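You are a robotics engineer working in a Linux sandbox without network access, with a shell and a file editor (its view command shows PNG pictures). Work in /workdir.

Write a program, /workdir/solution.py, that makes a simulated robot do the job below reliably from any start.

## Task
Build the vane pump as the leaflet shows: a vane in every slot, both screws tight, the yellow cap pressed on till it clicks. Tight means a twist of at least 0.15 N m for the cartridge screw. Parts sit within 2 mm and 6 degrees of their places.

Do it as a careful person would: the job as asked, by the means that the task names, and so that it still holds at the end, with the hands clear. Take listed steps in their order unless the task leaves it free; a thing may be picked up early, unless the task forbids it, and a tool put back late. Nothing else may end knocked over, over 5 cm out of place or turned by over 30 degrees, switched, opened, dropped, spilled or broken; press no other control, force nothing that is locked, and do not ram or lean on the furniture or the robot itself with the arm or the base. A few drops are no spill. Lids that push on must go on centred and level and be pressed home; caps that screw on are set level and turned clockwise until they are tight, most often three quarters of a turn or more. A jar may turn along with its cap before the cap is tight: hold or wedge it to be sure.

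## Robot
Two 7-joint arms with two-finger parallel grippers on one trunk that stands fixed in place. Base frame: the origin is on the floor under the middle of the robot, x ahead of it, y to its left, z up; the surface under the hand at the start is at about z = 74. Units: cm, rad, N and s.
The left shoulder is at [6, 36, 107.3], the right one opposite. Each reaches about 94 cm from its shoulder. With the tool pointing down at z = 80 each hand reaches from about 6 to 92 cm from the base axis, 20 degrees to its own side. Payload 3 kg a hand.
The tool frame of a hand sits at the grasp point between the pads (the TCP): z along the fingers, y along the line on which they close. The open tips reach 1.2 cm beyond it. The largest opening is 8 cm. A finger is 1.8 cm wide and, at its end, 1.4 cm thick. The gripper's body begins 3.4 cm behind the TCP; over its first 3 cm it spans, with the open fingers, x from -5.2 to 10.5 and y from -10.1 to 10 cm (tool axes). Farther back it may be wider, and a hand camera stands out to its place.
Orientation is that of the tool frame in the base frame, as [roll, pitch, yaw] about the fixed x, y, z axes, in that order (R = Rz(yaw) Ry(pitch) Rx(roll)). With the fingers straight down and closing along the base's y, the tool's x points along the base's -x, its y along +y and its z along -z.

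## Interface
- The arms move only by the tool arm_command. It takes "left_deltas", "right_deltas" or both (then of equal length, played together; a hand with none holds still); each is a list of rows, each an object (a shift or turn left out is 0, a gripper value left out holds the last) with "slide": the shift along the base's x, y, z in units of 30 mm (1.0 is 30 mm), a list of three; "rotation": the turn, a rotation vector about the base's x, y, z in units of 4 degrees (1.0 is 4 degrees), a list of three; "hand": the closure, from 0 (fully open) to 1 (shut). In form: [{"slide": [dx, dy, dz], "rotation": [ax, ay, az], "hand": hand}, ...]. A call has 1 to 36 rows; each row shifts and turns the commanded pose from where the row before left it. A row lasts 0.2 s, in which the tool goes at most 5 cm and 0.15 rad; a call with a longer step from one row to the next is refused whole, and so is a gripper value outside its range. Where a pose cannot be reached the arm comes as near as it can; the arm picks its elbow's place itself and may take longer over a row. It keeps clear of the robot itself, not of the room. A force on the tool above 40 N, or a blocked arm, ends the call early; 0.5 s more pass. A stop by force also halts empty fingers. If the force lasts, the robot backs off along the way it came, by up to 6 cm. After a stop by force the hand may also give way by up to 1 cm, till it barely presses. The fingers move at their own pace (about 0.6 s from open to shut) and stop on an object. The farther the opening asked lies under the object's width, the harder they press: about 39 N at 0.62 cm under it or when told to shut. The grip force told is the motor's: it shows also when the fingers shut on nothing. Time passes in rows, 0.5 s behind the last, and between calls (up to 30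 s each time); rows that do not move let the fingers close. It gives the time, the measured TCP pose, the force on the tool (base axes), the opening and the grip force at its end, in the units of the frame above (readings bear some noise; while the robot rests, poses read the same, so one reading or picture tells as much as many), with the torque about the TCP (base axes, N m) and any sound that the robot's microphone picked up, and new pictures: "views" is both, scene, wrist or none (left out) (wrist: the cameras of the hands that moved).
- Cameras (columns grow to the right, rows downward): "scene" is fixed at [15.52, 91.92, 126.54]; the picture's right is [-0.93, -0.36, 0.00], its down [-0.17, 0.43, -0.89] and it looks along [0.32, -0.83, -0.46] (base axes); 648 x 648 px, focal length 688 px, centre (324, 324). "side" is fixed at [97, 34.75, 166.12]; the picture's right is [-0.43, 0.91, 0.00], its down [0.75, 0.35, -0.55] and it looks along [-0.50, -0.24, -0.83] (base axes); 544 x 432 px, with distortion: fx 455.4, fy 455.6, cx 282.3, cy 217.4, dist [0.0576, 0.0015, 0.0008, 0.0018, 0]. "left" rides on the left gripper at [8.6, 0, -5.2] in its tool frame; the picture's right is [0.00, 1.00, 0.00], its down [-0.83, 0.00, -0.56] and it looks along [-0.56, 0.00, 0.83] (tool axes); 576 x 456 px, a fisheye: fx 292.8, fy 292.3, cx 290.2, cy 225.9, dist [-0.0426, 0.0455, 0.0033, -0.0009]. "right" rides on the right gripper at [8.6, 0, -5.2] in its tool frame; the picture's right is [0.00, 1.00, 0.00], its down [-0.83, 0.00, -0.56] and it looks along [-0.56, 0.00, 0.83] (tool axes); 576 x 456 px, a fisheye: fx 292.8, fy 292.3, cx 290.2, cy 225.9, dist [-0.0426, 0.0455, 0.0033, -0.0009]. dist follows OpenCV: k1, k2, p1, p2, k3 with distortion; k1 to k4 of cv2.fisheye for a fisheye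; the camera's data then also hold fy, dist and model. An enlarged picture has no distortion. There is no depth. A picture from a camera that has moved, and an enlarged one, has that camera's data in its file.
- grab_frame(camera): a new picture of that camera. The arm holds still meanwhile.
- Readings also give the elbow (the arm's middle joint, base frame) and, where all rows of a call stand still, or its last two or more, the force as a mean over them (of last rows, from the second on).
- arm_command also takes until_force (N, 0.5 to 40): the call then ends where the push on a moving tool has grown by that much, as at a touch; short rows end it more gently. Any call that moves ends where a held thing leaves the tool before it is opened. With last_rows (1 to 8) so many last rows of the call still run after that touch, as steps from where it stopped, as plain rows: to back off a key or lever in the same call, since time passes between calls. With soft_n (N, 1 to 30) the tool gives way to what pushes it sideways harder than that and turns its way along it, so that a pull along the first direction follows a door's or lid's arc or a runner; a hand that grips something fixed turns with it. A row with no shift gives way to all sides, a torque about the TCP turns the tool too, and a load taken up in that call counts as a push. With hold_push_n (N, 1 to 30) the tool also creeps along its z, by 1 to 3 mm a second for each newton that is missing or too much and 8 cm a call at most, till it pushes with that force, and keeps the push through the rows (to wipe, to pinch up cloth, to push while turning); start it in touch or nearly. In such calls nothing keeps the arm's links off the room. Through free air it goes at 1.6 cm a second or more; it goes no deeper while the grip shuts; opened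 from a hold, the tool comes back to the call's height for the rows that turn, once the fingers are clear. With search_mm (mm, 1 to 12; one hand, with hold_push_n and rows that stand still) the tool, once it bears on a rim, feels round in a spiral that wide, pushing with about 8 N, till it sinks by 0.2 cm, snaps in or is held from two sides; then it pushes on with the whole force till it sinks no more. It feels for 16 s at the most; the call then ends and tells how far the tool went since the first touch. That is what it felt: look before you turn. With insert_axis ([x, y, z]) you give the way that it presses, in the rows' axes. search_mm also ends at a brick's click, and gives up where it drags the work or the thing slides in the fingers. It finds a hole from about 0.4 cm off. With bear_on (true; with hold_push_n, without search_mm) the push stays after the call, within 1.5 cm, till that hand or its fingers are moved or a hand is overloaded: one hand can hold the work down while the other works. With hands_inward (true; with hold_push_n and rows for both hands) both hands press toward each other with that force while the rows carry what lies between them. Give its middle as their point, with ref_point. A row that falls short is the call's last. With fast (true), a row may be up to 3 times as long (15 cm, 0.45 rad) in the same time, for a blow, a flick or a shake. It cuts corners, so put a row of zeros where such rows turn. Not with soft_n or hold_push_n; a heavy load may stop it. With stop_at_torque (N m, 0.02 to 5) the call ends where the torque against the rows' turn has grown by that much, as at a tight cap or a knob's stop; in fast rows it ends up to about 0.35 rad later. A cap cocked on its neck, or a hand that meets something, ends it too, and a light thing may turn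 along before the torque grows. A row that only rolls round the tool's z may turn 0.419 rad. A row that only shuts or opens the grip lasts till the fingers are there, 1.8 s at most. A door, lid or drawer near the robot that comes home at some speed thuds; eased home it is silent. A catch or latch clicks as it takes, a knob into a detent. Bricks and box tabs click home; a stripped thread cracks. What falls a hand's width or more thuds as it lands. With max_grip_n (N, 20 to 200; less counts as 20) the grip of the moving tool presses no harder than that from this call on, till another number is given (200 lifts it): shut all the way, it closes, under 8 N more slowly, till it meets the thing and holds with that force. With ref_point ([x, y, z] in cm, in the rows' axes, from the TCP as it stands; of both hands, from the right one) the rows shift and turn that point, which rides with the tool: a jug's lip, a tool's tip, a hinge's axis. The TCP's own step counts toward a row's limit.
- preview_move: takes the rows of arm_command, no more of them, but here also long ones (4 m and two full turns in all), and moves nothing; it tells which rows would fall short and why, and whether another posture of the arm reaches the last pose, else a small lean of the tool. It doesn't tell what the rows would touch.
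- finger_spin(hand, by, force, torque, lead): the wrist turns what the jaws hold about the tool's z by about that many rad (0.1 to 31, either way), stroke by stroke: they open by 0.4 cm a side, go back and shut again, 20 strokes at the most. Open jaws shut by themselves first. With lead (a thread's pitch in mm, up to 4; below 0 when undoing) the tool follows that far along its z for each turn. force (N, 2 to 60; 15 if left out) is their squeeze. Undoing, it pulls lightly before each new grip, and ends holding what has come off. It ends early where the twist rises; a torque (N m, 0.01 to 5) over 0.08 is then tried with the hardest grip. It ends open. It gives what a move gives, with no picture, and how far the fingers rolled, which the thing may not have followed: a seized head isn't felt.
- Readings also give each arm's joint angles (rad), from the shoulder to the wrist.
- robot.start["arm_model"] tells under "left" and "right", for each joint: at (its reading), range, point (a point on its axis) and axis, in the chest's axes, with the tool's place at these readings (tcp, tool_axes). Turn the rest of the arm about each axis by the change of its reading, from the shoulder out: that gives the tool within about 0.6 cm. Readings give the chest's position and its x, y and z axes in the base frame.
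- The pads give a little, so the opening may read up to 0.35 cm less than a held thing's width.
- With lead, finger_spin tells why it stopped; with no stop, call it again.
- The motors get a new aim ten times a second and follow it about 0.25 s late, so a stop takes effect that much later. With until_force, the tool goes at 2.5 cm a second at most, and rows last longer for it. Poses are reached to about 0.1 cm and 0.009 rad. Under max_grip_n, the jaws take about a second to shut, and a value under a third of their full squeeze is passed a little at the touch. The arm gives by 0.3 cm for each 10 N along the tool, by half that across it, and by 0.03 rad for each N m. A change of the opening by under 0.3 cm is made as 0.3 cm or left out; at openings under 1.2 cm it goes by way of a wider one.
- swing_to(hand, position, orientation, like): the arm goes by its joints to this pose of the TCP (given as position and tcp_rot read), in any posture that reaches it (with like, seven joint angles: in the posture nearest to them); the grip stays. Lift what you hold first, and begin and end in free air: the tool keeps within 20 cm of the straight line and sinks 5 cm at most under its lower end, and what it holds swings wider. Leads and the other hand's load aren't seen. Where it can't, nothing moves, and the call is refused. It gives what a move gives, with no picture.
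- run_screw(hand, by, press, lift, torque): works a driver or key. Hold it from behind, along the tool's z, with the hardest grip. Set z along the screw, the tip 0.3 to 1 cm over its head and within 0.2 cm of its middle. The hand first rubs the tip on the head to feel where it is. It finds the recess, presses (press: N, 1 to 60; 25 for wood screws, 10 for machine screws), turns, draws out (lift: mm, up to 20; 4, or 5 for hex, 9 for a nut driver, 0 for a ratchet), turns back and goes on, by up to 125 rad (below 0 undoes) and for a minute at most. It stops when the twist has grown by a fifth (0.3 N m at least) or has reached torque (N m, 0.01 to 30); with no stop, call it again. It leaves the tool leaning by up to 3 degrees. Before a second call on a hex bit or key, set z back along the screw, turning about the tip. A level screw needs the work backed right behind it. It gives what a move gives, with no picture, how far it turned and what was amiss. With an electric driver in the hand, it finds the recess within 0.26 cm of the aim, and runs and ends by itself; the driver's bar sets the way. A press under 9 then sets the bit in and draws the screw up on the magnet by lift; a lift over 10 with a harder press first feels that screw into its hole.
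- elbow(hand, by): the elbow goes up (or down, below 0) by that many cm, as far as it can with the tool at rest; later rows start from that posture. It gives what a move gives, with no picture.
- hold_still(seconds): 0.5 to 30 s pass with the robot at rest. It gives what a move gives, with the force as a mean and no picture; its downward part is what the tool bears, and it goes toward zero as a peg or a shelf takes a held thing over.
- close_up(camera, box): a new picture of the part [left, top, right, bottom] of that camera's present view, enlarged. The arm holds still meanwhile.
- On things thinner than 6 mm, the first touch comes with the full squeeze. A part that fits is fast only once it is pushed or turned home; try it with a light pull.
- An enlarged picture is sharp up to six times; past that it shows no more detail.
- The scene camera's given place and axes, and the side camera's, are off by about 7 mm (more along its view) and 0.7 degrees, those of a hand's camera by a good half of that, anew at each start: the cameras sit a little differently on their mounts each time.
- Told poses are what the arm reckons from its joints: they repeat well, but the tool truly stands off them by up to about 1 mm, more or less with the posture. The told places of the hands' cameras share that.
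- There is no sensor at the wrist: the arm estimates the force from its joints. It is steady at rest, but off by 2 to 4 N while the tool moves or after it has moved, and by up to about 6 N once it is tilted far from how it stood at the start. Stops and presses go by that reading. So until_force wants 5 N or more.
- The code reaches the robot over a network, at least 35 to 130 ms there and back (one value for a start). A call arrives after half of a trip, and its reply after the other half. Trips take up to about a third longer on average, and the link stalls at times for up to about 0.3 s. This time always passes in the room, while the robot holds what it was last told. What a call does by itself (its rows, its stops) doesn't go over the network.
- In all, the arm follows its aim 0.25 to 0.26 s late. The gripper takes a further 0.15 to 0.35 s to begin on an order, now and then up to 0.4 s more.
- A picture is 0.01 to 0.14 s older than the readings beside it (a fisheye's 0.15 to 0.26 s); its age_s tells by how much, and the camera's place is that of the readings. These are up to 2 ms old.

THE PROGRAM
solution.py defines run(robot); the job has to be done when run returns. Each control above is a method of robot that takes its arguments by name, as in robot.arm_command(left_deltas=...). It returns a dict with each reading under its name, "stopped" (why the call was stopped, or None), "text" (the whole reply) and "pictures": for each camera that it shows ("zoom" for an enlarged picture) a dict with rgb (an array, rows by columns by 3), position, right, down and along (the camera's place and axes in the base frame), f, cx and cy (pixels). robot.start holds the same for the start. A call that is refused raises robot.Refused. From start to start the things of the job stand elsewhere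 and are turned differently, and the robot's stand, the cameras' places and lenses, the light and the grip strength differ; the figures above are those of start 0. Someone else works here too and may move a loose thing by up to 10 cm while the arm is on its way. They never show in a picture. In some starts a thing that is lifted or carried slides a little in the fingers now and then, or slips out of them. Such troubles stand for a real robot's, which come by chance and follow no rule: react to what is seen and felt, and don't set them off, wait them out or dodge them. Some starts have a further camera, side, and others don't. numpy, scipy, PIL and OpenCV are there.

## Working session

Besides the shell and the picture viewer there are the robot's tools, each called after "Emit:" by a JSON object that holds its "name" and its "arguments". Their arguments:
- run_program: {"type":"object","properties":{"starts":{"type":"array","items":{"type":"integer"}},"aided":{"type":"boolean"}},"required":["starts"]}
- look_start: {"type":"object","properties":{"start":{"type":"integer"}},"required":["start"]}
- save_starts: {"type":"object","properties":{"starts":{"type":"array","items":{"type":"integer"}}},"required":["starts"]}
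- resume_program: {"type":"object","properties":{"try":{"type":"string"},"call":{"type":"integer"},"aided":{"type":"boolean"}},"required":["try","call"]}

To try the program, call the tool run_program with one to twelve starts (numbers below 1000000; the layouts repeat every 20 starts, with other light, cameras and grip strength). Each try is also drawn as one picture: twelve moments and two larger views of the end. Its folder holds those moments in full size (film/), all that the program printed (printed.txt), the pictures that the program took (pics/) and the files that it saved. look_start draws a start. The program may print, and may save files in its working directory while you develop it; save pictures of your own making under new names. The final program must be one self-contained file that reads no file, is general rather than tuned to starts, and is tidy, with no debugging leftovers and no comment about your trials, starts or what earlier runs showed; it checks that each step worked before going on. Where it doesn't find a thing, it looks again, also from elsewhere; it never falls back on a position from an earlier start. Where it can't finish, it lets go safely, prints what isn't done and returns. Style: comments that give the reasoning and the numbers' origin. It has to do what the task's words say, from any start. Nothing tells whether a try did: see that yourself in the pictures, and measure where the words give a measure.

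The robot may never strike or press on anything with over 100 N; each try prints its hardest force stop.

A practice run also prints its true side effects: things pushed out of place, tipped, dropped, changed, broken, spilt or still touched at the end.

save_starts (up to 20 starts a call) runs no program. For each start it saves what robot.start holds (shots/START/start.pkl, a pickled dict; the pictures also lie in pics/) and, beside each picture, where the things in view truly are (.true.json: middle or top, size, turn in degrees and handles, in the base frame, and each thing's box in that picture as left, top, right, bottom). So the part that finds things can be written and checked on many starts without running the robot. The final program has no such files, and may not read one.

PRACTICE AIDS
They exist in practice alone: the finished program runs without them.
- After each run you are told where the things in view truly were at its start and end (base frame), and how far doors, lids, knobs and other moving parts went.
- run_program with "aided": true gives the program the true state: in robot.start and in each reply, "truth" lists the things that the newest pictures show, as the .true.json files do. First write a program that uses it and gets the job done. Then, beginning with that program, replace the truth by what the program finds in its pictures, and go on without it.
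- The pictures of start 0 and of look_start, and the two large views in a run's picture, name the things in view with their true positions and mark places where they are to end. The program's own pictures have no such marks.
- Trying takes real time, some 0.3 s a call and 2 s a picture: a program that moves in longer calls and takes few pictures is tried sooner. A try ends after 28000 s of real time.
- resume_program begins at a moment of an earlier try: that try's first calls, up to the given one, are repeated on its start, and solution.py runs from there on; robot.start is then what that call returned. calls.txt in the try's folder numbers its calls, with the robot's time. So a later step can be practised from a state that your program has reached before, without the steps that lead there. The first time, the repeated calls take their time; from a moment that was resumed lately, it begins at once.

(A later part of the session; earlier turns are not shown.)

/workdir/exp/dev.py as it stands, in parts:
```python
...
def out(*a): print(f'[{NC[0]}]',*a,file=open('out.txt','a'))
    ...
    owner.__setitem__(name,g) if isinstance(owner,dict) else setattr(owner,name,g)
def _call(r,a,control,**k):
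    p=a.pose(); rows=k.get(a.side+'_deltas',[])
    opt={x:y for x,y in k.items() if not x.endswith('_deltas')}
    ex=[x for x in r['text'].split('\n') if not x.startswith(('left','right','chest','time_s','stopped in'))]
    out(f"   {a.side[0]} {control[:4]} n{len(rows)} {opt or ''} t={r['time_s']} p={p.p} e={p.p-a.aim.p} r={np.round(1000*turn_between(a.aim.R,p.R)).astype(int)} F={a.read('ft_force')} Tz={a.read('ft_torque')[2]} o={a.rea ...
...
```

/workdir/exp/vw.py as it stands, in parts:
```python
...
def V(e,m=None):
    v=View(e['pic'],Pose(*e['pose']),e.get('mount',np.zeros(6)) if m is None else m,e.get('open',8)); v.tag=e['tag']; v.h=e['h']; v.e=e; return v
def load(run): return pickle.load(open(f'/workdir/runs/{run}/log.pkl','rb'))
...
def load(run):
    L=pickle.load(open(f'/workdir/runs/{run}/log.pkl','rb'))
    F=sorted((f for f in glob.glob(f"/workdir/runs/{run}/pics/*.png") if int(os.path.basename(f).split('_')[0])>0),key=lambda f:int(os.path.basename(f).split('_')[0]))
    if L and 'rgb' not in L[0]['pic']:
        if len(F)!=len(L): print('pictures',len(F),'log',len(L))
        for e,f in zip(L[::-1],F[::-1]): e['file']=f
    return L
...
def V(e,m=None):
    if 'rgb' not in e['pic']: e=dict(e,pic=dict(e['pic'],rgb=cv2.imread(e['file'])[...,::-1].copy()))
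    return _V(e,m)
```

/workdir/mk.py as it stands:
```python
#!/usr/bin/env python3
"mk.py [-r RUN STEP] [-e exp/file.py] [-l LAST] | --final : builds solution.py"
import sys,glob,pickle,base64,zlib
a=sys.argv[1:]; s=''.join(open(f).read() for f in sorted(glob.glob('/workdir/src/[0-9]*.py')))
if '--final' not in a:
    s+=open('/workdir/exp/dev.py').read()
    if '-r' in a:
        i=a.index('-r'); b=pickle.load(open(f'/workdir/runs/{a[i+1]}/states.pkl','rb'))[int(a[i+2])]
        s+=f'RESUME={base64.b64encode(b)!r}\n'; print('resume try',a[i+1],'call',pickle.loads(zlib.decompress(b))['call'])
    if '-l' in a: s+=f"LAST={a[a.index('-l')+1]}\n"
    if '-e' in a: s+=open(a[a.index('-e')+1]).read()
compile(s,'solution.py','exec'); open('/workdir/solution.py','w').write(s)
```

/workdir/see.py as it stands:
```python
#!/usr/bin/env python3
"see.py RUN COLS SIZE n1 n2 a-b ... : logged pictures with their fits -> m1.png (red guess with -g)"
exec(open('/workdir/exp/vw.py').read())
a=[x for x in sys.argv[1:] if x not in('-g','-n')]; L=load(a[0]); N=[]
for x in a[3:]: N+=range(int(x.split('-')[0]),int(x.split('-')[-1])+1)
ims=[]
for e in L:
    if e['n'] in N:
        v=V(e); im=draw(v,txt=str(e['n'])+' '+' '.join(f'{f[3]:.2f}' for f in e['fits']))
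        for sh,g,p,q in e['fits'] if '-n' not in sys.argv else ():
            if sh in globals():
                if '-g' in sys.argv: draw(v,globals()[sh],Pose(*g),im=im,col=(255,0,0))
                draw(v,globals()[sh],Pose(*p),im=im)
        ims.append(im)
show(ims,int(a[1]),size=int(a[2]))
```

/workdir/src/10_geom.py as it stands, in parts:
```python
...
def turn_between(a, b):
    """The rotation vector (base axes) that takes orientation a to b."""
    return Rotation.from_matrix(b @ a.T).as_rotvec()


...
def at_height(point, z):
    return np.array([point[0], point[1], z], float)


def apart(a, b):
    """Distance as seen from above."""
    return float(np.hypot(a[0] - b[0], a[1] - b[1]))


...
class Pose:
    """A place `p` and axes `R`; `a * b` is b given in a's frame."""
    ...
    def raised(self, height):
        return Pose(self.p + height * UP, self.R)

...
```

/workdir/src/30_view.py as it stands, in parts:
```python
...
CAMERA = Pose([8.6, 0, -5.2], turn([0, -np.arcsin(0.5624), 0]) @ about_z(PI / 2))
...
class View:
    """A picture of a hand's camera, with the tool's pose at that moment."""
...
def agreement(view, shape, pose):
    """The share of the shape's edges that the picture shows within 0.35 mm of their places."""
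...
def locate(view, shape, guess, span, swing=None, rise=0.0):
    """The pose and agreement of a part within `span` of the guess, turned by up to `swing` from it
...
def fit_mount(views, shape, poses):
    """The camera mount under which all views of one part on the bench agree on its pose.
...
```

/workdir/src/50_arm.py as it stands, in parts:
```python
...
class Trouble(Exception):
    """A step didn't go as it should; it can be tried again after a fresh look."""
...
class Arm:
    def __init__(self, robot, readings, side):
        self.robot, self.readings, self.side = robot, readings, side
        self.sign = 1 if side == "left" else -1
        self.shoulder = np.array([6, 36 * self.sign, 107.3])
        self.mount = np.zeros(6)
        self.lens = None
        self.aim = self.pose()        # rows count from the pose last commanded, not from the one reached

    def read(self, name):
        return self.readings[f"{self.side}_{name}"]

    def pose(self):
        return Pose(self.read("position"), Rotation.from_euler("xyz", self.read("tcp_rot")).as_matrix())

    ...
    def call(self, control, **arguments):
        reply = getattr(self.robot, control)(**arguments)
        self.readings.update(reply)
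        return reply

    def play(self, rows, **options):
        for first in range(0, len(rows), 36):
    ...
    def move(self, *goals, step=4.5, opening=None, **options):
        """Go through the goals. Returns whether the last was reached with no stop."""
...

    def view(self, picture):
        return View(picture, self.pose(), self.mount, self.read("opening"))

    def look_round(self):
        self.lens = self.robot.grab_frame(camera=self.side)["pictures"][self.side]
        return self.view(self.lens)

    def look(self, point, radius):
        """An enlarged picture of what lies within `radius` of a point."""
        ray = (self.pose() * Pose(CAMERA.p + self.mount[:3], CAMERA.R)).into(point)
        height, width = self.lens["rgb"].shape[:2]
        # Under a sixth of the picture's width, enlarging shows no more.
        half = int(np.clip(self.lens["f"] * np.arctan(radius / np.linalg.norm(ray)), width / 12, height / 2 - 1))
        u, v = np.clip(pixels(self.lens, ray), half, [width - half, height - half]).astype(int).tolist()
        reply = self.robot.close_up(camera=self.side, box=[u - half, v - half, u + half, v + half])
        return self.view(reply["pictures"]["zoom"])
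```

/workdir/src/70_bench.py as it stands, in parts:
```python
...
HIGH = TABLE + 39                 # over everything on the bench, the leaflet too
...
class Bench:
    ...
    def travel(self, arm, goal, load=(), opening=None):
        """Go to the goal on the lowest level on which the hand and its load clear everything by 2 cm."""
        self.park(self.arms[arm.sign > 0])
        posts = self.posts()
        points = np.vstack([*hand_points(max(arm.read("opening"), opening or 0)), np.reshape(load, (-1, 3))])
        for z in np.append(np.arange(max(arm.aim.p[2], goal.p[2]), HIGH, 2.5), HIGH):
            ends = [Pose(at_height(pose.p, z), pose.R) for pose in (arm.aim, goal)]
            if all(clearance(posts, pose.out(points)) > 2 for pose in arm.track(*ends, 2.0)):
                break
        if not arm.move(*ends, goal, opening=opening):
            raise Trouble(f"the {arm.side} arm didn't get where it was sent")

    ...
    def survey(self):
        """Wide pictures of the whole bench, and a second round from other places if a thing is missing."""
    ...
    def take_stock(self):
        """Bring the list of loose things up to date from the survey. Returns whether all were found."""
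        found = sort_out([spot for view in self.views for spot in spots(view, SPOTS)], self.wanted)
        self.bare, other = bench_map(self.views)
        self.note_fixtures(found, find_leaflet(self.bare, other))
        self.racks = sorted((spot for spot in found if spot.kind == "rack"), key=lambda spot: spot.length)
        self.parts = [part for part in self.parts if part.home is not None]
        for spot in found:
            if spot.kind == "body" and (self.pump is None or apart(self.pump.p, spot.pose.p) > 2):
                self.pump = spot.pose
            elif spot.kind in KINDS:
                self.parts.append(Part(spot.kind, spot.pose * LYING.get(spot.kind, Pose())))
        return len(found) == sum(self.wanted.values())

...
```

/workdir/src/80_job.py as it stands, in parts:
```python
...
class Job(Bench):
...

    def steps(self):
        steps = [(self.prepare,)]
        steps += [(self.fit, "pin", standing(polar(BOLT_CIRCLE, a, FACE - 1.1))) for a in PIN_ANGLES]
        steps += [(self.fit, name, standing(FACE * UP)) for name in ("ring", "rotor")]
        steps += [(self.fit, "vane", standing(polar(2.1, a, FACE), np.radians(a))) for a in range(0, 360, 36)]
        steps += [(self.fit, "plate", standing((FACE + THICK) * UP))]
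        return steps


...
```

```bash
cd /workdir && tail -n 30 runs/014_start9/out.txt | head -14 | cut -c1-260; grep -E '^\[(5[4-9]|6[0-2])\]' runs/014_start2/out.txt | cut -c1-200;  grep -E '^\[1(1[3-9]|2[0-5])\]' runs/014_start7/out.txt | cut -c1-200; ./see.py 014_start2 1 480 62 -g; cp m1.png m2.png; ./see.py 014_start7 3 480 103 104 112 125 -g; python3 mont.py m3.png 2 900 m1.png m2.png 2>/dev/null; cat mont.py
```

```text
[4]    l arm_ n6  t=8.8 p=[ 48.05  43.89 113.05] e=[ 0.05 -0.11  0.05] r=[ 1 -4  0] F=[0.1, 0.5, -0.3] Tz=-0.07 o=8.0 g=0.0
[6]    l arm_ n4  t=11.2 p=[ 63.99  44.06 113.05] e=[-0.01  0.06  0.05] r=[ 1  5 -2] F=[0.2, -0.7, 1.0] Tz=-0.12 o=8.0 g=0.1
[8]    l arm_ n7  t=13.3 p=[ 63.91  13.98 113.  ] e=[-0.09 -0.02  0.  ] r=[ 6 -2  1] F=[0.0, 2.0, -0.5] Tz=-0.1 o=8.0 g=0.1
[10]    l arm_ n4  t=14.8 p=[ 47.88  13.98 112.97] e=[-0.12 -0.02 -0.03] r=[ 5 -7  0] F=[1.1, -0.3, 0.6] Tz=-0.05 o=8.0 g=0.0
[12]    l arm_ n12  t=18.7 p=[ 24.04  56.   111.03] e=[0.04 0.   0.03] r=[ 6 -2  1] F=[1.1, 0.0, 0.0] Tz=-0.03 o=8.0 g=0.0
[13]    r arm_ n6  t=21.3 p=[ 47.83 -44.07 113.01] e=[-0.17 -0.07  0.01] r=[-3 -3 -3] F=[0.3, 0.1, -1.4] Tz=-0.01 o=8.0 g=0.2
[15]    r arm_ n4  t=23.6 p=[ 63.85 -44.02 113.04] e=[-0.15 -0.02  0.04] r=[-2  0  1] F=[-0.5, 0.4, -1.2] Tz=-0.15 o=8.0 g=0.0
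[17]    r arm_ n7  t=26.5 p=[ 63.98 -14.05 113.01] e=[-0.02 -0.05  0.01] r=[-2  0  1] F=[-1.2, 0.4, -0.5] Tz=-0.01 o=8.0 g=0.1
[19]    r arm_ n4  t=28.8 p=[ 48.04 -13.97 113.02] e=[0.04 0.03 0.02] r=[ 2 -7 -2] F=[-0.5, 0.0, -0.5] Tz=0.08 o=8.0 g=0.1
[20]  stock body(63.6,-5.8)0.93 rack(57.0,15.4)1.00 rack(47.8,15.7)0.99 rack(47.0,-35.1)0.98 key(58.1,-43.8)0.97 plate(70.6,-24.6)0.95 ring(56.0,-28.1)0.97 rotor(57.5,30.5)0.97 cap(77.9,18.0)0.92 bush(64.0,-36.4)0.98 screw(49.7,-17.3)0.98 screw(68.9,-40.7)0.91
[20]  leaflet [ 79.5 -22.   74. ] y0.0 l0.0
[21]    r arm_ n13  t=38.1 p=[ 66.7   -4.06 112.9 ] e=[-1.9  -0.91 25.81] r=[ -1  -6 -41] F=[-0.5, 0.5, -0.3] Tz=0.05 o=8.0 g=0.0
[21] TROUBLE the right arm didn't get where it was sent
[21] CRASH Traceback (most recent call last):
[54]    r arm_ n14  t=105.1 p=[ 23.96 -55.97 110.97] e=[-0.04  0.03 -0.03] r=[ 1 -5  6] F=[1.5, 0.3, 0.4] Tz=0.0 o=8.01 g=0.0
[55]    l arm_ n24  t=111.3 p=[ 37.04 -18.52  84.63] e=[-0.01  0.02  0.03] r=[4 2 2] F=[0.1, 0.3, 1.1] Tz=-0.06 o=2.1 g=0.0
[56]  locate#56 PIN_IN_HOLE [ 37.08 -18.32  74.6 ] y96.0 l0.0 d=[0.04 0.22 0.  ] q=0.90
[57]    l arm_ n1  t=112.2 p=[ 37.08 -18.29  81.57] e=[-0.    0.03 -0.03] r=[ 1  2 -3] F=[0.4, -0.2, 0.3] Tz=-0.04 o=2.1 g=0.1
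[58]    l arm_ n7 {'until_force': 8} t=114.1 p=[ 37.07 -18.32  78.09] e=[-0.01 -0.   -0.01] r=[1 2 5] F=[0.7, 0.1, 0.4] Tz=0.02 o=2.1 g=0.1
[59]    l arm_ n1  t=115.3 p=[ 36.98 -18.36  78.09] e=[-0.1  -0.04 -0.01] r=[-2  3  3] F=[-0.9, -1.5, 0.4] Tz=-0.06 o=0.72 g=21.9
[60]    l arm_ n3  t=116.4 p=[ 37.01 -18.28  81.09] e=[-0.07  0.04 -0.01] r=[2 1 5] F=[0.4, -1.0, -1.3] Tz=-0.12 o=0.72 g=22.8
[61]    l arm_ n9  t=119.0 p=[56.55 -0.83 87.94] e=[-0.04  0.09 -0.05] r=[-1 -4  0] F=[1.2, -0.8, -1.0] Tz=0.06 o=0.72 g=21.9
[62]  locate#62 BODY [55.64  2.19 74.  ] y-138.9 l0.0 d=[ 0.66 -0.95  0.  ] q=0.14
[62] TROUBLE the pump isn't where it was
[62] CRASH Traceback (most recent call last):
[113] === step 4 fit rotor sim 186.6 real 258
[114]    r arm_ n23  t=192.0 p=[ 23.95 -55.89 111.  ] e=[-0.05  0.11  0.  ] r=[ 9 -9 -2] F=[3.1, 1.2, 1.4] Tz=0.05 o=1.78 g=0.1
[115]    l arm_ n18  t=196.4 p=[61.48 29.26 84.62] e=[0.01 0.02 0.03] r=[-8 -2  0] F=[1.0, 0.5, -0.8] Tz=0.11 o=1.19 g=0.1
[116]  locate#116 ROTOR [55.73 29.87 74.  ] y112.0 l0.0 d=[-0.1  -0.05  0.  ] q=0.93
[116]  plan rotor left pick yaw -0.24 tilt 0.00 put yaw -0.63 tilt 0.00
[117]    l arm_ n5  t=199.1 p=[55.74 29.95 82.97] e=[0.01 0.08 0.02] r=[-2  0 -3] F=[1.5, 0.7, -0.5] Tz=0.09 o=6.59 g=0.0
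[118]  locate#118 ROTOR [55.87 29.8  74.  ] y112.0 l0.0 d=[ 0.13 -0.08  0.  ] q=0.77
[119]    l arm_ n1  t=199.9 p=[55.97 29.86 79.97] e=[0.1  0.06 0.02] r=[-1  2 -3] F=[0.9, -0.5, -1.5] Tz=0.11 o=6.59 g=0.0
[120]    l arm_ n7 {'until_force': 8} t=201.9 p=[55.92 29.89 76.47] e=[0.05 0.09 0.02] r=[-2  0 -3] F=[1.6, -0.2, -1.0] Tz=0.14 o=6.59 g=0.0
[121]    l arm_ n1  t=202.6 p=[55.84 29.75 76.47] e=[-0.03 -0.05  0.02] r=[-2  0 -4] F=[1.4, 0.3, -1.0] Tz=0.07 o=6.59 g=0.0
[122]    l arm_ n1  t=204.0 p=[55.83 29.77 76.47] e=[-0.04 -0.03  0.02] r=[-2  0  3] F=[3.0, 0.2, -1.1] Tz=0.18 o=5.35 g=28.8
[123]    l arm_ n3  t=205.1 p=[55.87 29.82 79.43] e=[ 0.    0.02 -0.02] r=[-2  0  5] F=[0.1, -0.5, -3.4] Tz=0.11 o=5.35 g=28.9
[124]    l arm_ n9  t=207.5 p=[49.14  7.18 86.93] e=[-0.    0.02 -0.04] r=[-3  2  3] F=[-0.7, -1.5, -3.7] Tz=0.07 o=5.35 g=28.7
[125]  locate#125 PUMP_WITH_RING [44.99  9.86 74.  ] y89.9 l0.0 d=[-0.13 -0.25  0.  ] q=0.47
[125] TROUBLE the pump isn't where it was
[125] CRASH Traceback (most recent call last):
import sys
from PIL import Image, ImageDraw
def mont(out,fs,cols=2,size=None,label=True):
    ims=[Image.open(f).convert('RGB') for f in fs]
    if size: ims=[i.resize((size,int(size*i.height/i.width)),Image.LANCZOS) for i in ims]
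    w=max(i.width for i in ims);h=max(i.height for i in ims)
    rows=(len(ims)+cols-1)//cols
    M=Image.new('RGB',(w*cols,h*rows))
    for k,i in enumerate(ims):
        if label: ImageDraw.Draw(i).text((3,3),fs[k][-28:],fill=(255,255,0))
        M.paste(i,((k%cols)*w,(k//cols)*h))
    M.save(out)
if __name__=='__main__':
    mont(sys.argv[1],sys.argv[4:],int(sys.argv[2]),int(sys.argv[3]) or None)
```

View /workdir/m1.png

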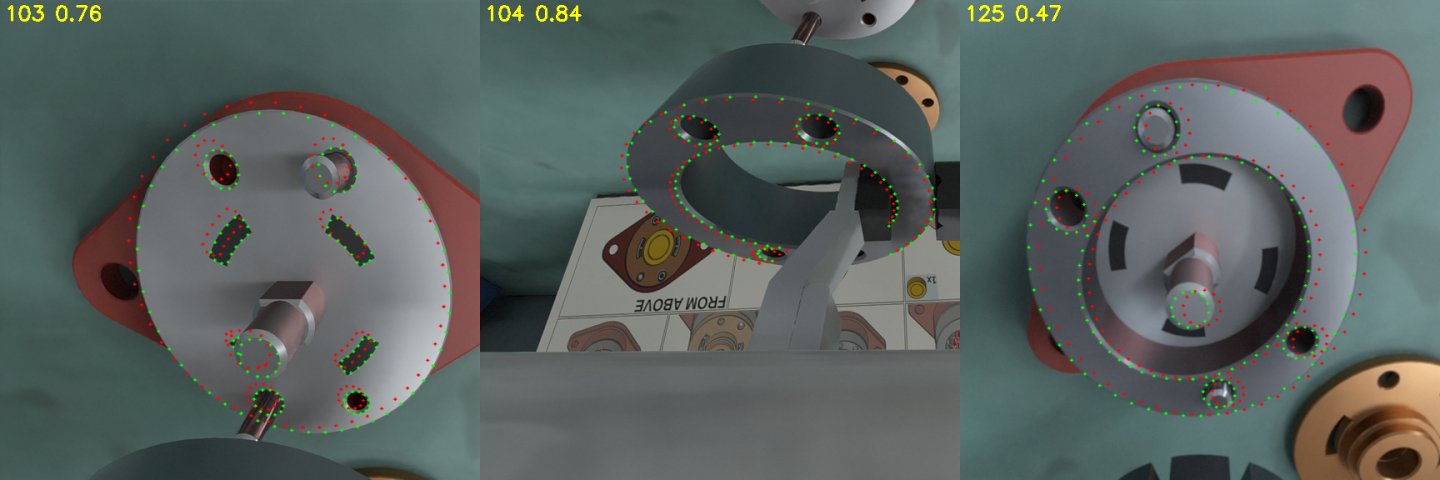

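View /workdir/m2.png

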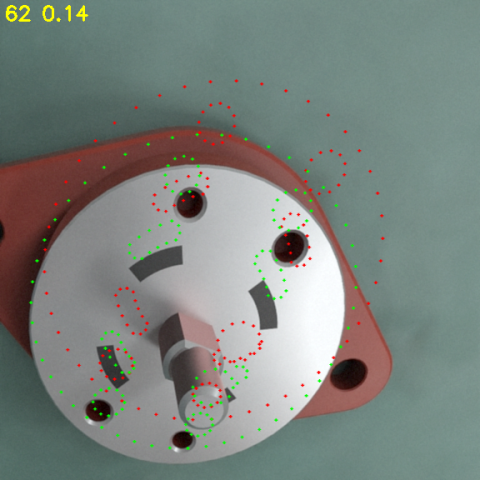

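```bash
cd /workdir && cat > exp/t5.py <<'E'
exec(open('/workdir/exp/vw.py').read())
for run in sys.argv[1:]:
    L=load(run)
    for side in('right','left'):
        E=[e for e in L if e['h']==side and e['fits'] and e['n']<=50][1:7]
        m=np.zeros(6); vs=[V(e,m) for e in E]; sh=globals()[E[0]['fits'][0][0]]; ps=[Pose(*e['fits'][0][2]) for e in E]
        for it in range(3):
            t=time.time(); p,sc=fit_mount(vs,sh,ps)
            ps=[locate(v,sh,p,.5,0.0,rise=.3)[0] for v in vs]
            print(run,side,m[:3],np.round(m[3:]*1000,1),p.p,round(np.degrees(p.yaw),2),round(sc,3),round(time.time()-t,1))
        for v,q in zip(vs,ps): print('    ',v.tool.p,np.round(q.p-p.p,3),np.round(1000*turn_between(p.R,q.R),1),round(agreement(v,sh,q),2),round(agreement(v,sh,p),2))
E
python3 exp/t5.py 014_start7 014_start3 013_start3 014_start2
```

```text
014_start7 right [ 0.204 -0.057  0.4  ] [ 1.4 -7.9 -5.8] [45.071 10.046 74.   ] 90.12 0.142 0.4
014_start7 right [ 0.203 -0.058  0.4  ] [ 1.3 -7.8 -5.9] [45.07  10.045 74.   ] 90.11 0.142 0.4
014_start7 right [ 0.207 -0.059  0.4  ] [ 1.3 -8.  -6. ] [45.072 10.045 74.   ] 90.12 0.142 0.4
     [43.11 17.04 93.62] [ 0.035 -0.002 -0.05 ] [ 0.1 -6.9 -3.8] 0.93 0.88
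     [45.12 10.12 85.72] [0.057 0.013 0.124] [-3.4 -1.1 -2.2] 0.93 0.21
     [45.1  10.14 83.04] [-0.009 -0.01  -0.124] [ 1.3 -8.2 -0.2] 0.96 0.18
     [45.14 10.22 85.67] [ 0.014  0.064 -0.032] [ 9.4 -4.5 -0.9] 0.89 0.7
     [42.43 15.82 92.59] [-0.012 -0.004 -0.065] [ 4.9  1.7 -0.2] 0.81 0.77
     [45.19 10.14 84.7 ] [0.008 0.058 0.077] [ 4.6 -0.8 -1.7] 0.86 0.58
014_start7 left [ 0.491  0.118 -0.434] [-5.5 -2.6  6. ] [44.927 10.043 74.   ] 89.9 0.063 0.4
014_start7 left [ 0.49   0.116 -0.434] [-5.5 -2.5  5.9] [44.927 10.042 74.   ] 89.9 0.063 0.4
014_start7 left [ 0.49   0.12  -0.435] [-5.4 -2.5  6.1] [44.927 10.043 74.   ] 89.89 0.063 0.4
     [51.75 12.42 93.6 ] [ 0.003 -0.038 -0.081] [-1.1  0.7 -0.6] 0.75 0.69
     [44.98  9.67 85.57] [ 0.005  0.018 -0.02 ] [ 2.6 -1.5 -1.3] 0.98 0.97
     [45.    9.62 83.12] [ 0.005 -0.016  0.064] [ 1.   0.2 -2.7] 0.88 0.3
     [45.01  9.63 85.6 ] [-0.014  0.023 -0.028] [-1.1  2.6  0.8] 0.83 0.47
     [42.09 15.33 92.53] [-0.042 -0.025 -0.062] [-2.   5.1  0.1] 0.75 0.71
     [44.92  9.63 84.57] [-0.007 -0.012 -0.003] [ 1.1 -0.  -0.6] 0.81 0.78
014_start3 right [-0.394  0.158  0.309] [-12.5   4.8 -16.6] [38.101  1.631 74.   ] 160.19 0.126 0.4
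014_start3 right [-0.395  0.159  0.309] [-12.4   4.9 -16.6] [38.101  1.631 74.   ] 160.19 0.126 0.4
014_start3 right [-0.395  0.159  0.308] [-12.5   4.9 -16.5] [38.101  1.631 74.   ] 160.19 0.126 0.4
     [36.53  8.11 93.64] [ 0.01   0.006 -0.051] [3.  3.7 1.1] 0.9 0.87
     [38.47  1.14 85.58] [-0.011 -0.    -0.136] [ 1.1 -1.5  3.7] 0.88 0.18
     [38.43  1.18 83.13] [0.023 0.021 0.062] [ 5.1 -1.  -1.7] 0.96 0.38
     [38.5   1.19 85.63] [ 0.015 -0.036  0.003] [-3.5  2.8 -1.5] 0.92 0.7
     [35.74  6.89 92.56] [-0.019 -0.009 -0.013] [-2.2  1.8  0.1] 0.85 0.84
     [38.42  1.11 84.63] [ 0.051 -0.01   0.042] [ 2.4 -6.8 -0.1] 0.89 0.58
014_start3 left [-0.099 -0.322  0.004] [-3.2 -2.8 -8.3] [38.19   1.569 74.   ] 160.03 0.031 0.4
014_start3 left [-0.099 -0.321  0.005] [-3.1 -2.8 -8.3] [38.19  1.57 74.  ] 160.04 0.031 0.4
014_start3 left [-0.099 -0.322  0.005] [-3.2 -2.8 -8.3] [38.19  1.57 74.  ] 160.04 0.031 0.4
     [45.28  2.85 93.55] [ 0.003 -0.089 -0.16 ] [-3.  -5.3 -0.6] 0.81 0.62
     [38.18  1.79 85.61] [ 0.014  0.012 -0.004] [ 3.1 -5.1 -1.3] 0.98 0.96
     [38.19  1.76 83.12] [ 0.07  -0.051 -0.041] [-3.3 -7.1 -1. ] 0.87 0.7
     [38.2   1.73 85.68] [-0.02  -0.008 -0.024] [-3.1  1.6  0.5] 0.83 0.82
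     [36.57  7.88 92.62] [-0.035 -0.024 -0.057] [-0.5  5.5  1.2] 0.83 0.77
     [38.13  1.77 84.67] [-0.031  0.025 -0.045] [1.4 3.3 1.2] 0.88 0.86
013_start3 right [-0.413  0.359  0.429] [-4.8  1.3 -3.5] [38.105  1.638 74.   ] 159.61 0.077 0.4
013_start3 right [-0.413  0.351  0.426] [-5.   1.5 -4.1] [38.104  1.638 74.   ] 159.62 0.08 0.4
013_start3 right [-0.412  0.361  0.43 ] [-4.7  1.2 -3.4] [38.104  1.638 74.   ] 159.59 0.077 0.4
     [36.48  8.09 93.6 ] [ 0.075 -0.016 -0.101] [ 0.4 -4.2 -0.5] 0.91 0.61
     [38.44  1.14 85.63] [ 0.058 -0.055 -0.123] [-4.9  0.   1. ] 0.89 0.6
     [38.31  1.14 83.18] [ 0.034  0.064 -0.003] [ 2.  -7.3 -4.4] 0.96 0.4
     [38.38  1.09 85.64] [ 0.014  0.    -0.088] [ 5.4 -0.1 -2.9] 0.9 0.28
     [35.73  6.85 92.62] [-0.081 -0.08  -0.135] [2.8 4.9 1.8] 0.84 0.54
     [38.37  1.15 84.6 ] [-0.042  0.037 -0.017] [ 5.8  1.5 -1. ] 0.9 0.61
013_start3 left [-0.132 -0.377 -0.031] [-5.7 -0.6 -8.7] [38.191  1.543 74.   ] 159.98 0.106 0.4
013_start3 left [-0.132 -0.377 -0.032] [-5.8 -0.6 -8.7] [38.191  1.543 74.   ] 159.98 0.106 0.4
013_start3 left [-0.132 -0.377 -0.032] [-5.8 -0.6 -8.7] [38.191  1.543 74.   ] 159.97 0.106 0.4
     [45.41  2.77 93.57] [ 0.03  -0.01  -0.043] [-0.2 -6.7  0.4] 0.78 0.71
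     [38.24  1.7  85.57] [ 0.021  0.021 -0.02 ] [ 5.  -1.5  1.4] 0.98 0.95
     [38.2   1.68 83.1 ] [0.007 0.006 0.023] [ 2.8 -3.8  0.1] 0.87 0.78
     [38.21  1.67 85.66] [ 0.004  0.012 -0.008] [-3.8 -2.7 -3.4] 0.85 0.72
     [36.66  7.86 92.61] [-0.004  0.006 -0.011] [-2.5  2.7  3.3] 0.8 0.73
     [38.18  1.59 84.67] [-0.012 -0.146  0.112] [-5.3 -0.3 -0.7] 0.89 0.23
014_start2 right [ 0.687 -0.538 -0.646] [ -0.9  -2.3 -12.2] [56.317  1.738 74.   ] -144.94 0.111 0.4
014_start2 right [ 0.688 -0.537 -0.647] [ -0.9  -2.3 -12.1] [56.317  1.738 74.   ] -144.93 0.11 0.4
014_start2 right [ 0.689 -0.539 -0.647] [ -0.9  -2.4 -12.2] [56.317  1.738 74.   ] -144.92 0.11 0.4
     [56.05  9.74 93.53] [ 0.054 -0.014 -0.049] [ 5.  -0.2  3.3] 0.88 0.52
     [56.47  2.59 85.52] [ 0.056  0.011 -0.063] [ 6.4 -7.9  3.6] 0.85 0.66
     [56.53  2.58 83.04] [ 0.189 -0.032  0.122] [ 7.  -4.  -1.9] 0.93 0.15
     [56.48  2.63 85.52] [-0.053 -0.021 -0.043] [-2.   1.9  0.5] 0.9 0.52
     [54.93  8.73 92.6 ] [-0.047 -0.047 -0.049] [-3.3  2.9  2.1] 0.82 0.65
     [56.41  2.59 84.61] [ 0.024  0.076 -0.015] [-1.2 -7.6  2.5] 0.87 0.28
014_start2 left [ 0.025 -0.245 -0.303] [-2.6 -9.2 -7.1] [56.3    1.608 74.   ] -144.37 0.075 0.4
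014_start2 left [ 0.025 -0.246 -0.303] [-2.6 -9.2 -7.1] [56.3    1.607 74.   ] -144.37 0.075 0.4
014_start2 left [ 0.026 -0.243 -0.304] [-2.6 -9.2 -7. ] [56.299  1.607 74.   ] -144.37 0.076 0.4
     [62.67  4.66 93.54] [ 0.022 -0.089 -0.17 ] [-0.8 -7.7 -2.7] 0.77 0.55
     [56.05  1.92 85.67] [0.013 0.021 0.108] [ 1.5 -6.7 -3.6] 0.99 0.29
     [56.    1.81 83.1 ] [-0.03  -0.016 -0.038] [ 2.4 -2.9 -3.4] 0.85 0.43
     [56.03  1.87 85.64] [-0.017 -0.064 -0.081] [-4.7 -0.   0.3] 0.83 0.75
     [53.22  7.56 92.62] [-0.039 -0.062 -0.106] [-4.2  5.3  2. ] 0.79 0.71
     [56.01  1.92 84.61] [-0.016 -0.016 -0.037] [-2.9  2.5 -0.7] 0.82 0.75
```

```bash
cd /workdir && python3 - <<'E'
p='src/50_arm.py'; s=open(p).read()
s=s.replace('''        self.readings.update(reply)
        return reply
''','''        self.readings.update(reply)
        self.rested = control != "arm_command"
        return reply
''')
s=s.replace('''        self.lens = None
''','''        self.lens, self.rested = None, False
''')
s=s.replace('''    def view(self, picture):
        return View(picture, self.pose(), self.mount, self.read("opening"))

    def look_round(self):
        self.lens = self.robot.grab_frame(camera=self.side)["pictures"][self.side]
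        return self.view(self.lens)
''','''    def rest(self):
        """A picture is up to 0.26 s old, so one taken right after a move shows the end of the move."""
        if not self.rested:
            self.call("hold_still", seconds=0.5)

    def view(self, picture):
        return View(picture, self.pose(), self.mount, self.read("opening"))

    def look_round(self):
        self.rest()
        self.lens = self.call("grab_frame", camera=self.side)["pictures"][self.side]
        return self.view(self.lens)
''')
s=s.replace('''        ray = (self.pose() * Pose(CAMERA.p''','''        self.rest()
        ray = (self.pose() * Pose(CAMERA.p''')
s=s.replace('''self.robot.close_up(camera=self.side, box''','''self.call("close_up", camera=self.side, box''')
open(p,'w').write(s)
p='src/70_bench.py'; s=open(p).read()
s=s.replace('''        for z in np.append(np.arange(max(arm.aim.p[2], goal.p[2]), HIGH, 2.5), HIGH):
            ends = [Pose(at_height(pose.p, z), pose.R) for pose in (arm.aim, goal)]
''','''        for z in np.append(np.arange(min(arm.aim.p[2], goal.p[2]), HIGH, 2.5), HIGH):
            ends = [pose.raised(max(z - pose.p[2], 0)) for pose in (arm.aim, goal)]
''')
s=s.replace('''            if spot.kind == "body" and (self.pump is None or apart(self.pump.p, spot.pose.p) > 2):
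''','''            if spot.kind == "body" and (self.pump is None or apart(self.pump.p, spot.pose.p) > 4):
''')
s=s.replace('''        self.racks = sorted((spot for spot in found if spot.kind == "rack"), key=lambda spot: spot.length)
''','''        self.racks = sorted((spot for spot in found if spot.kind == "rack"), key=lambda spot: spot.length)
''')
open(p,'w').write(s)
p='src/80_job.py'; s=open(p).read()
s=s.replace('''    def steps(self):''','''    def persist(self, step, *arguments):
        for attempt in range(3):
            try:
                return step(*arguments)
            except Trouble:
                if "slipped" not in "" and any(0.15 < arm.read("opening") and arm.read("gripper_force") > 10 for arm in self.arms):
                    raise
                self.survey()
        raise Trouble("gave up")

    def steps(self):''')
open(p,'w').write(s)
p='exp/dev.py'; s=open(p).read()
s=s.replace('''def _call(r,a,control,**k):
''','''def _call(r,a,control,**k):
    if control in('close_up','grab_frame') or control=='hold_still' and k['seconds']==.5: return
''')
open(p,'w').write(s)
E
cat > st.sh <<'E'
#!/bin/bash
# st.sh PREFIX [regex] : short log of runs
for r in runs/$1*; do echo "## $r"; grep -v '^\[[0-9]*\]    ' $r/out.txt | grep -E "${2:-TROUBLE|mount|CRASH|Error|END}" | cut -c1-${3:-170}; done
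E
chmod +x st.sh; ./mk.py
```

```text
(no output)
```

Emit:
{"name": "run_program", "arguments": {"starts": [3,2,7,9], "aided": true}}

```text
start 3: the program ran to its end; ended at 303 s after 218 calls; force stops 0; side effects: vp vane6 is still touched; picture: runs/015_start3/film.png
truly, at the start (base frame, cm): vane pump body middle [38.1, 1.6, 77.9], turned -20.0 degrees; locating pin middle [32.0, -18.4, 76.5], turned -90.0 degrees; locating pin middle [32.0, -22.8, 76.5], turned -90.0 degrees; cam ring middle [58.5, -33.7, 75.1], turned -153.0 degrees; slotted rotor middle [54.0, 15.0, 75.1], turned -4.0 degrees; vane middle [33.0, 17.6, 75.6], turned -90.0 degrees; vane middle [33.0, 21.8, 75.6], turned -90.0 degrees; vane middle [33.0, 26.0, 75.6], turned -90.0 degrees; vane middle [33.0, 30.2, 75.6], turned -90.0 degrees; vane middle [33.0, 34.4, 75.6], turned -90.0 degrees; vane middle [42.0, 17.6, 75.6], turned -90.0 degrees; vane middle [42.0, 21.8, 75.6], turned -90.0 degrees; vane middle [42.0, 26.0, 75.6], turned -90.0 degrees; vane middle [42.0, 30.2, 75.6], turned -90.0 degrees; vane middle [42.0, 34.4, 75.6], turned -90.0 degrees; pressure plate middle [56.1, -15.6, 75.1], turned -110.0 degrees
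truly, at the end (base frame, cm): vane pump body middle [38.2, 1.6, 77.9], turned -20.0 degrees; locating pin middle [35.7, -1.0, 78.5], turned -125.0 degrees; locating pin middle [40.7, 4.1, 78.4], turned -39.0 degrees; cam ring middle [38.2, 1.6, 78.7], turned -21.0 degrees; slotted rotor middle [38.2, 1.6, 78.7], turned -21.0 degrees; vane middle [33.0, 17.6, 75.6], turned -90.0 degrees; vane middle [33.0, 21.8, 75.6], turned -90.0 degrees; vane middle [33.0, 26.0, 75.6], turned -90.0 degrees; vane middle [33.0, 30.2, 75.6], turned -90.0 degrees; vane middle [33.0, 34.4, 75.6], turned -90.0 degrees; vane middle [36.3, 2.4, 84.8], turned -20.0 degrees; vane middle [42.0, 21.8, 75.6], turned -90.0 degrees; vane middle [42.0, 26.0, 75.6], turned -90.0 degrees; vane middle [42.0, 30.2, 75.6], turned -90.0 degrees; vane middle [42.0, 34.4, 75.6], turned -90.0 degrees; pressure plate middle [56.1, -15.6, 75.1], turned -110.0 degrees
FAILED plan, held, turned)
    ~~~~~~~~~~~^^^^^^^^^^^^^^^^^^^^^^^^^^
  File "solution.py", line 1155, in insert
    raise Trouble(f"the {part.name} doesn't go in")
<run_path>.Trouble: the vane doesn't go in

start 2: the program ran to its end; ended at 141 s after 88 calls; force stops 0; side effects: vp dowel1 is still touched; picture: runs/015_start2/film.png
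truly, at the start (base frame, cm): vane pump body middle [56.2, 1.7, 77.9], turned 35.0 degrees; locating pin middle [37.0, -18.4, 76.5], turned -90.0 degrees; locating pin middle [37.0, -22.8, 76.5], turned -90.0 degrees; cam ring middle [33.1, -0.5, 75.1], turned -3.0 degrees; slotted rotor middle [51.9, 39.9, 75.1], turned 18.0 degrees; vane middle [38.0, 17.6, 75.6], turned -90.0 degrees; vane middle [38.0, 21.8, 75.6], turned -90.0 degrees; vane middle [38.0, 26.0, 75.6], turned -90.0 degrees; vane middle [38.0, 30.2, 75.6], turned -90.0 degrees; vane middle [38.0, 34.4, 75.6], turned -90.0 degrees; vane middle [47.0, 17.6, 75.6], turned -90.0 degrees; vane middle [47.0, 21.8, 75.6], turned -90.0 degrees; vane middle [47.0, 26.0, 75.6], turned -90.0 degrees; vane middle [47.0, 30.2, 75.6], turned -90.0 degrees; vane middle [47.0, 34.4, 75.6], turned -90.0 degrees; pressure plate middle [47.2, -18.1, 75.1], turned 122.0 degrees
truly, at the end (base frame, cm): vane pump body middle [56.2, 1.7, 77.9], turned 35.0 degrees; locating pin middle [57.9, -2.6, 86.4], turned -64.0 degrees; locating pin middle [37.0, -22.8, 76.5], turned -90.0 degrees; cam ring middle [33.1, -0.5, 75.1], turned -3.0 degrees; slotted rotor middle [51.9, 39.9, 75.1], turned 18.0 degrees; vane middle [38.0, 17.6, 75.6], turned -90.0 degrees; vane middle [38.0, 21.8, 75.6], turned -90.0 degrees; vane middle [38.0, 26.0, 75.6], turned -90.0 degrees; vane middle [38.0, 30.2, 75.6], turned -90.0 degrees; vane middle [38.0, 34.4, 75.6], turned -90.0 degrees; vane middle [47.0, 17.6, 75.6], turned -90.0 degrees; vane middle [47.0, 21.8, 75.6], turned -90.0 degrees; vane middle [47.0, 26.0, 75.6], turned -90.0 degrees; vane middle [47.0, 30.2, 75.6], turned -90.0 degrees; vane middle [47.0, 34.4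, 75.6], turned -90.0 degrees; pressure plate middle [47.2, -18.1, 75.1], turned 122.0 degrees
FAILED _pump(arm, step.pump)
    ~~~~~~~~~~~~~~^^^^^^^^^^^^^^^^
  File "solution.py", line 1129, in find_pump
    raise Trouble("the pump isn't where it was")
<run_path>.Trouble: the pump isn't where it was

start 7: the program ran to its end; ended at 167 s after 108 calls; force stops 0; side effects: vp dowel2 is still touched; picture: runs/015_start7/film.png
truly, at the start (base frame, cm): vane pump body middle [45.0, 10.0, 77.9], turned -90.0 degrees; locating pin middle [32.0, -8.4, 76.5], turned -90.0 degrees; locating pin middle [32.0, -12.8, 76.5], turned -90.0 degrees; cam ring middle [44.5, -6.0, 75.1], turned -39.0 degrees; slotted rotor middle [55.7, 30.0, 75.1], turned 112.0 degrees; vane middle [33.0, 27.6, 75.6], turned -90.0 degrees; vane middle [33.0, 31.8, 75.6], turned -90.0 degrees; vane middle [33.0, 36.0, 75.6], turned -90.0 degrees; vane middle [33.0, 40.2, 75.6], turned -90.0 degrees; vane middle [33.0, 44.4, 75.6], turned -90.0 degrees; vane middle [42.0, 27.6, 75.6], turned -90.0 degrees; vane middle [42.0, 31.8, 75.6], turned -90.0 degrees; vane middle [42.0, 36.0, 75.6], turned -90.0 degrees; vane middle [42.0, 40.2, 75.6], turned -90.0 degrees; vane middle [42.0, 44.4, 75.6], turned -90.0 degrees; pressure plate middle [57.8, 11.6, 75.1], turned 42.0 degrees
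truly, at the end (base frame, cm): vane pump body middle [45.0, 10.0, 77.9], turned -90.0 degrees; locating pin middle [41.7, 11.5, 78.4], turned -68.0 degrees; locating pin middle [49.1, 8.0, 86.4], turned -68.0 degrees; cam ring middle [44.5, -6.0, 75.1], turned -39.0 degrees; slotted rotor middle [55.7, 30.0, 75.1], turned 112.0 degrees; vane middle [33.0, 27.6, 75.6], turned -90.0 degrees; vane middle [33.0, 31.8, 75.6], turned -90.0 degrees; vane middle [33.0, 36.0, 75.6], turned -90.0 degrees; vane middle [33.0, 40.2, 75.6], turned -90.0 degrees; vane middle [33.0, 44.4, 75.6], turned -90.0 degrees; vane middle [42.0, 27.6, 75.6], turned -90.0 degrees; vane middle [42.0, 31.8, 75.6], turned -90.0 degrees; vane middle [42.0, 36.0, 75.6], turned -90.0 degrees; vane middle [42.0, 40.2, 75.6], turned -90.0 degrees; vane middle [42.0, 44.4, 75.6], turned -90.0 degrees; pressure plate middle [57.8, 11.6, 75.1], turned 42.0 degrees
FAILED _pump(arm, step.pump)
    ~~~~~~~~~~~~~~^^^^^^^^^^^^^^^^
  File "solution.py", line 1129, in find_pump
    raise Trouble("the pump isn't where it was")
<run_path>.Trouble: the pump isn't where it was

start 9: the program ran to its end; ended at 309 s after 209 calls; force stops 0; side effects: vp vane6 is still touched; picture: runs/015_start9/film.png
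truly, at the start (base frame, cm): vane pump body middle [64.6, -7.7, 77.9], turned 151.0 degrees; locating pin middle [47.0, -28.4, 76.5], turned -90.0 degrees; locating pin middle [47.0, -32.8, 76.5], turned -90.0 degrees; cam ring middle [55.8, -28.5, 75.1], turned -78.0 degrees; slotted rotor middle [57.5, 30.6, 75.1], turned 47.0 degrees; vane middle [48.0, 7.6, 75.6], turned -90.0 degrees; vane middle [48.0, 11.8, 75.6], turned -90.0 degrees; vane middle [48.0, 16.0, 75.6], turned -90.0 degrees; vane middle [48.0, 20.2, 75.6], turned -90.0 degrees; vane middle [48.0, 24.4, 75.6], turned -90.0 degrees; vane middle [57.0, 7.6, 75.6], turned -90.0 degrees; vane middle [57.0, 11.8, 75.6], turned -90.0 degrees; vane middle [57.0, 16.0, 75.6], turned -90.0 degrees; vane middle [57.0, 20.2, 75.6], turned -90.0 degrees; vane middle [57.0, 24.4, 75.6], turned -90.0 degrees; pressure plate middle [70.8, -25.0, 75.1], turned 73.0 degrees
truly, at the end (base frame, cm): vane pump body middle [64.6, -7.7, 77.9], turned 151.0 degrees; locating pin middle [61.8, -9.9, 78.4], turned -84.0 degrees; locating pin middle [67.5, -5.6, 78.5], turned -79.0 degrees; cam ring middle [64.6, -7.8, 78.7], turned -29.0 degrees; slotted rotor middle [64.7, -7.7, 78.7], turned -29.0 degrees; vane middle [48.0, 7.6, 75.6], turned -90.0 degrees; vane middle [48.0, 11.8, 75.6], turned -90.0 degrees; vane middle [48.0, 16.0, 75.6], turned -90.0 degrees; vane middle [48.0, 20.2, 75.6], turned -90.0 degrees; vane middle [48.0, 24.4, 75.6], turned -90.0 degrees; vane middle [63.1, -6.9, 84.8], turned 151.0 degrees; vane middle [57.0, 11.8, 75.6], turned -90.0 degrees; vane middle [57.0, 16.0, 75.6], turned -90.0 degrees; vane middle [57.0, 20.2, 75.6], turned -90.0 degrees; vane middle [57.0, 24.4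, 75.6], turned -90.0 degrees; pressure plate middle [70.8, -25.0, 75.1], turned 73.0 degrees
FAILED plan, held, turned)
    ~~~~~~~~~~~^^^^^^^^^^^^^^^^^^^^^^^^^^
  File "solution.py", line 1155, in insert
    raise Trouble(f"the {part.name} doesn't go in")
<run_path>.Trouble: the vane doesn't go in
```

```bash
cd /workdir; ./st.sh 015 'held|===|TROUBLE|mount|CRASH|Error'
```

```text
## runs/015_start2
[0] === step 0 prepare  sim 0.0 real 0
[49]  mount [ 0.71 -0.37 -0.69] [ 3. -2. -3.] [56.26  1.69 74.  ] y-145.3 l0.0 0.007
[72]  mount [ 0.02 -0.1  -0.39] [ 3. -6. 10.] [56.2  1.6 74. ] y-145.4 l0.0 0.034
[76] === step 1 fit pin sim 121.2 real 198
[88] TROUBLE the pump isn't where it was
[88] CRASH Traceback (most recent call last):
    self.insert(part, plan, held, turned)
## runs/015_start3
[0] === step 0 prepare  sim 0.0 real 0
[49]  mount [-0.42  0.33  0.3 ] [-8.  5. -2.] [38.11  1.6  74.  ] y159.5 l0.0 0.014
[72]  mount [-0.17 -0.32 -0.03] [-4.  2. -7.] [38.19  1.55 74.  ] y159.9 l0.0 0.02
[77] === step 1 fit pin sim 122.2 real 187
[91]  held#91 PIN d=[ 0.   -0.05  0.07] r=[0.53 0.33 0.  ] q=0.64 TRUE locating pin d=[-0.02  0.03 -0.04] yaw -125.0 vs 60 tilt 0
[101] === step 2 fit pin sim 154.9 real 236
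[115]  held#115 PIN d=[-0.04 -0.01  0.09] r=[ 0.12  0.53 -0.  ] q=0.95 TRUE locating pin d=[ 0.    0.05 -0.01] yaw -39.0 vs 140 tilt 1
[122] === step 3 fit ring sim 180.6 real 272
[139]  held#139 RING d=[ 0.    0.06 -0.01] r=[-0.08 -0.27 -0.08] q=0.91 TRUE cam ring d=[-0.09 -0.03 -0.07] yaw -20.0 vs 160 tilt 0
[146] === step 4 fit rotor sim 218.1 real 327
[162]  held#162 ROTOR d=[-0.08 -0.01  0.01] r=[-0.14  0.02  0.  ] q=0.96 TRUE slotted rotor d=[ 0.    0.05 -0.03] yaw -21.0 vs -21 tilt 0
[169] === step 5 fit vane sim 250.8 real 368
[180]  held#180 VANE d=[ 0.12 -0.03 -0.08] r=[ 0.03  0.22 -0.15] q=0.92 TRUE vane d=[-0.01 -0.04  0.  ] yaw -21.0 vs 159 tilt 1
[190]  held#190 VANE d=[ 0.01  0.01 -0.  ] r=[-0.27  0.36 -0.04] q=0.89 TRUE vane d=[ 0.17 -0.05 -0.09] yaw -21.0 vs 160 tilt 0
[201]  held#201 VANE d=[-0.01  0.    0.01] r=[-0.12  0.   -0.06] q=0.92 TRUE vane d=[ 0.14  0.02 -0.11] yaw -20.0 vs 160 tilt 0
[212]  held#212 VANE d=[-0.05  0.    0.03] r=[ 0.08 -0.14  0.04] q=0.89 TRUE vane d=[ 0.12  0.   -0.07] yaw -21.0 vs 159 tilt 1
[218] TROUBLE the vane doesn't go in
[218] CRASH Traceback (most recent call last):
    self.insert(part, plan, held, turned)
## runs/015_start7
[0] === step 0 prepare  sim 0.0 real 0
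[49]  mount [ 0.19 -0.14  0.32] [-4. -6. -4.] [45.07 10.03 74.  ] y89.9 l0.0 0.033
[72]  mount [ 0.45  0.14 -0.47] [-4. -1.  1.] [44.95 10.05 74.  ] y90.2 l0.0 0.022
[76] === step 1 fit pin sim 123.2 real 199
[89]  held#89 PIN d=[-0.08  0.02  0.01] r=[ 0.01  1.5  -0.  ] q=0.95 TRUE locating pin d=[-0.03  0.2   0.05] yaw -68.0 vs 110 tilt 1
[98] === step 2 fit pin sim 154.5 real 246
[108] TROUBLE the pump isn't where it was
[108] CRASH Traceback (most recent call last):
    self.insert(part, plan, held, turned)
## runs/015_start9
[0] === step 0 prepare  sim 0.0 real 0
[49]  mount [ 0.39 -0.1  -0.45] [ 5. -2. -3.] [64.54 -7.78 74.  ] y151.3 l0.0 0.02
[71]  mount [-0.14  0.16  0.19] [1. 2. 7.] [64.58 -7.75 74.  ] y151.2 l0.0 0.013
[76] === step 1 fit pin sim 129.3 real 203
[87]  held#87 PIN d=[-0.02 -0.03  0.02] r=[ 0.18  0.09 -0.  ] q=0.95 TRUE locating pin d=[ 0.01 -0.   -0.01] yaw -83.0 vs 91 tilt 0
[95] === step 2 fit pin sim 153.8 real 241
[106]  held#106 PIN d=[-0.   -0.01  0.02] r=[-0.07  0.8   0.  ] q=0.95 TRUE locating pin d=[ 0.04 -0.02  0.06] yaw -75.0 vs 111 tilt 1
[114] === step 3 fit ring sim 180.3 real 279
[128]  held#128 RING d=[0.   0.06 0.04] r=[-0.48  0.12  0.17] q=0.92 TRUE cam ring d=[-0.05  0.03 -0.04] yaw -29.0 vs 151 tilt 1
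[135] === step 4 fit rotor sim 207.9 real 321
[151]  held#151 ROTOR d=[-0.    0.01  0.03] r=[-0.07  0.02 -0.08] q=0.87 TRUE slotted rotor d=[ 0.03  0.04 -0.01] yaw -29.0 vs -29 tilt 0
[158] === step 5 fit vane sim 243.4 real 365
[173]  held#173 VANE d=[ 0.12 -0.01 -0.07] r=[ 0.44 -0.16 -0.  ] q=0.93 TRUE vane d=[-0.    0.02  0.04] yaw 151.0 vs -30 tilt 0
[183]  held#183 VANE d=[ 0.12 -0.01 -0.08] r=[ 0.31  0.07 -0.11] q=0.97 TRUE vane d=[ 0.13 -0.04 -0.06] yaw 152.0 vs -29 tilt 0
[191]  held#191 VANE d=[ 0.04 -0.   -0.02] r=[ 0.01  0.2  -0.05] q=0.91 TRUE vane d=[ 0.22 -0.1  -0.11] yaw 151.0 vs -29 tilt 0
[202]  held#202 VANE d=[ 0.04 -0.01 -0.02] r=[ 0.17  0.11 -0.12] q=0.92 TRUE vane d=[ 0.24 -0.1  -0.18] yaw 151.0 vs -29 tilt 0
[209] TROUBLE the vane doesn't go in
[209] CRASH Traceback (most recent call last):
    self.insert(part, plan, held, turned)
```

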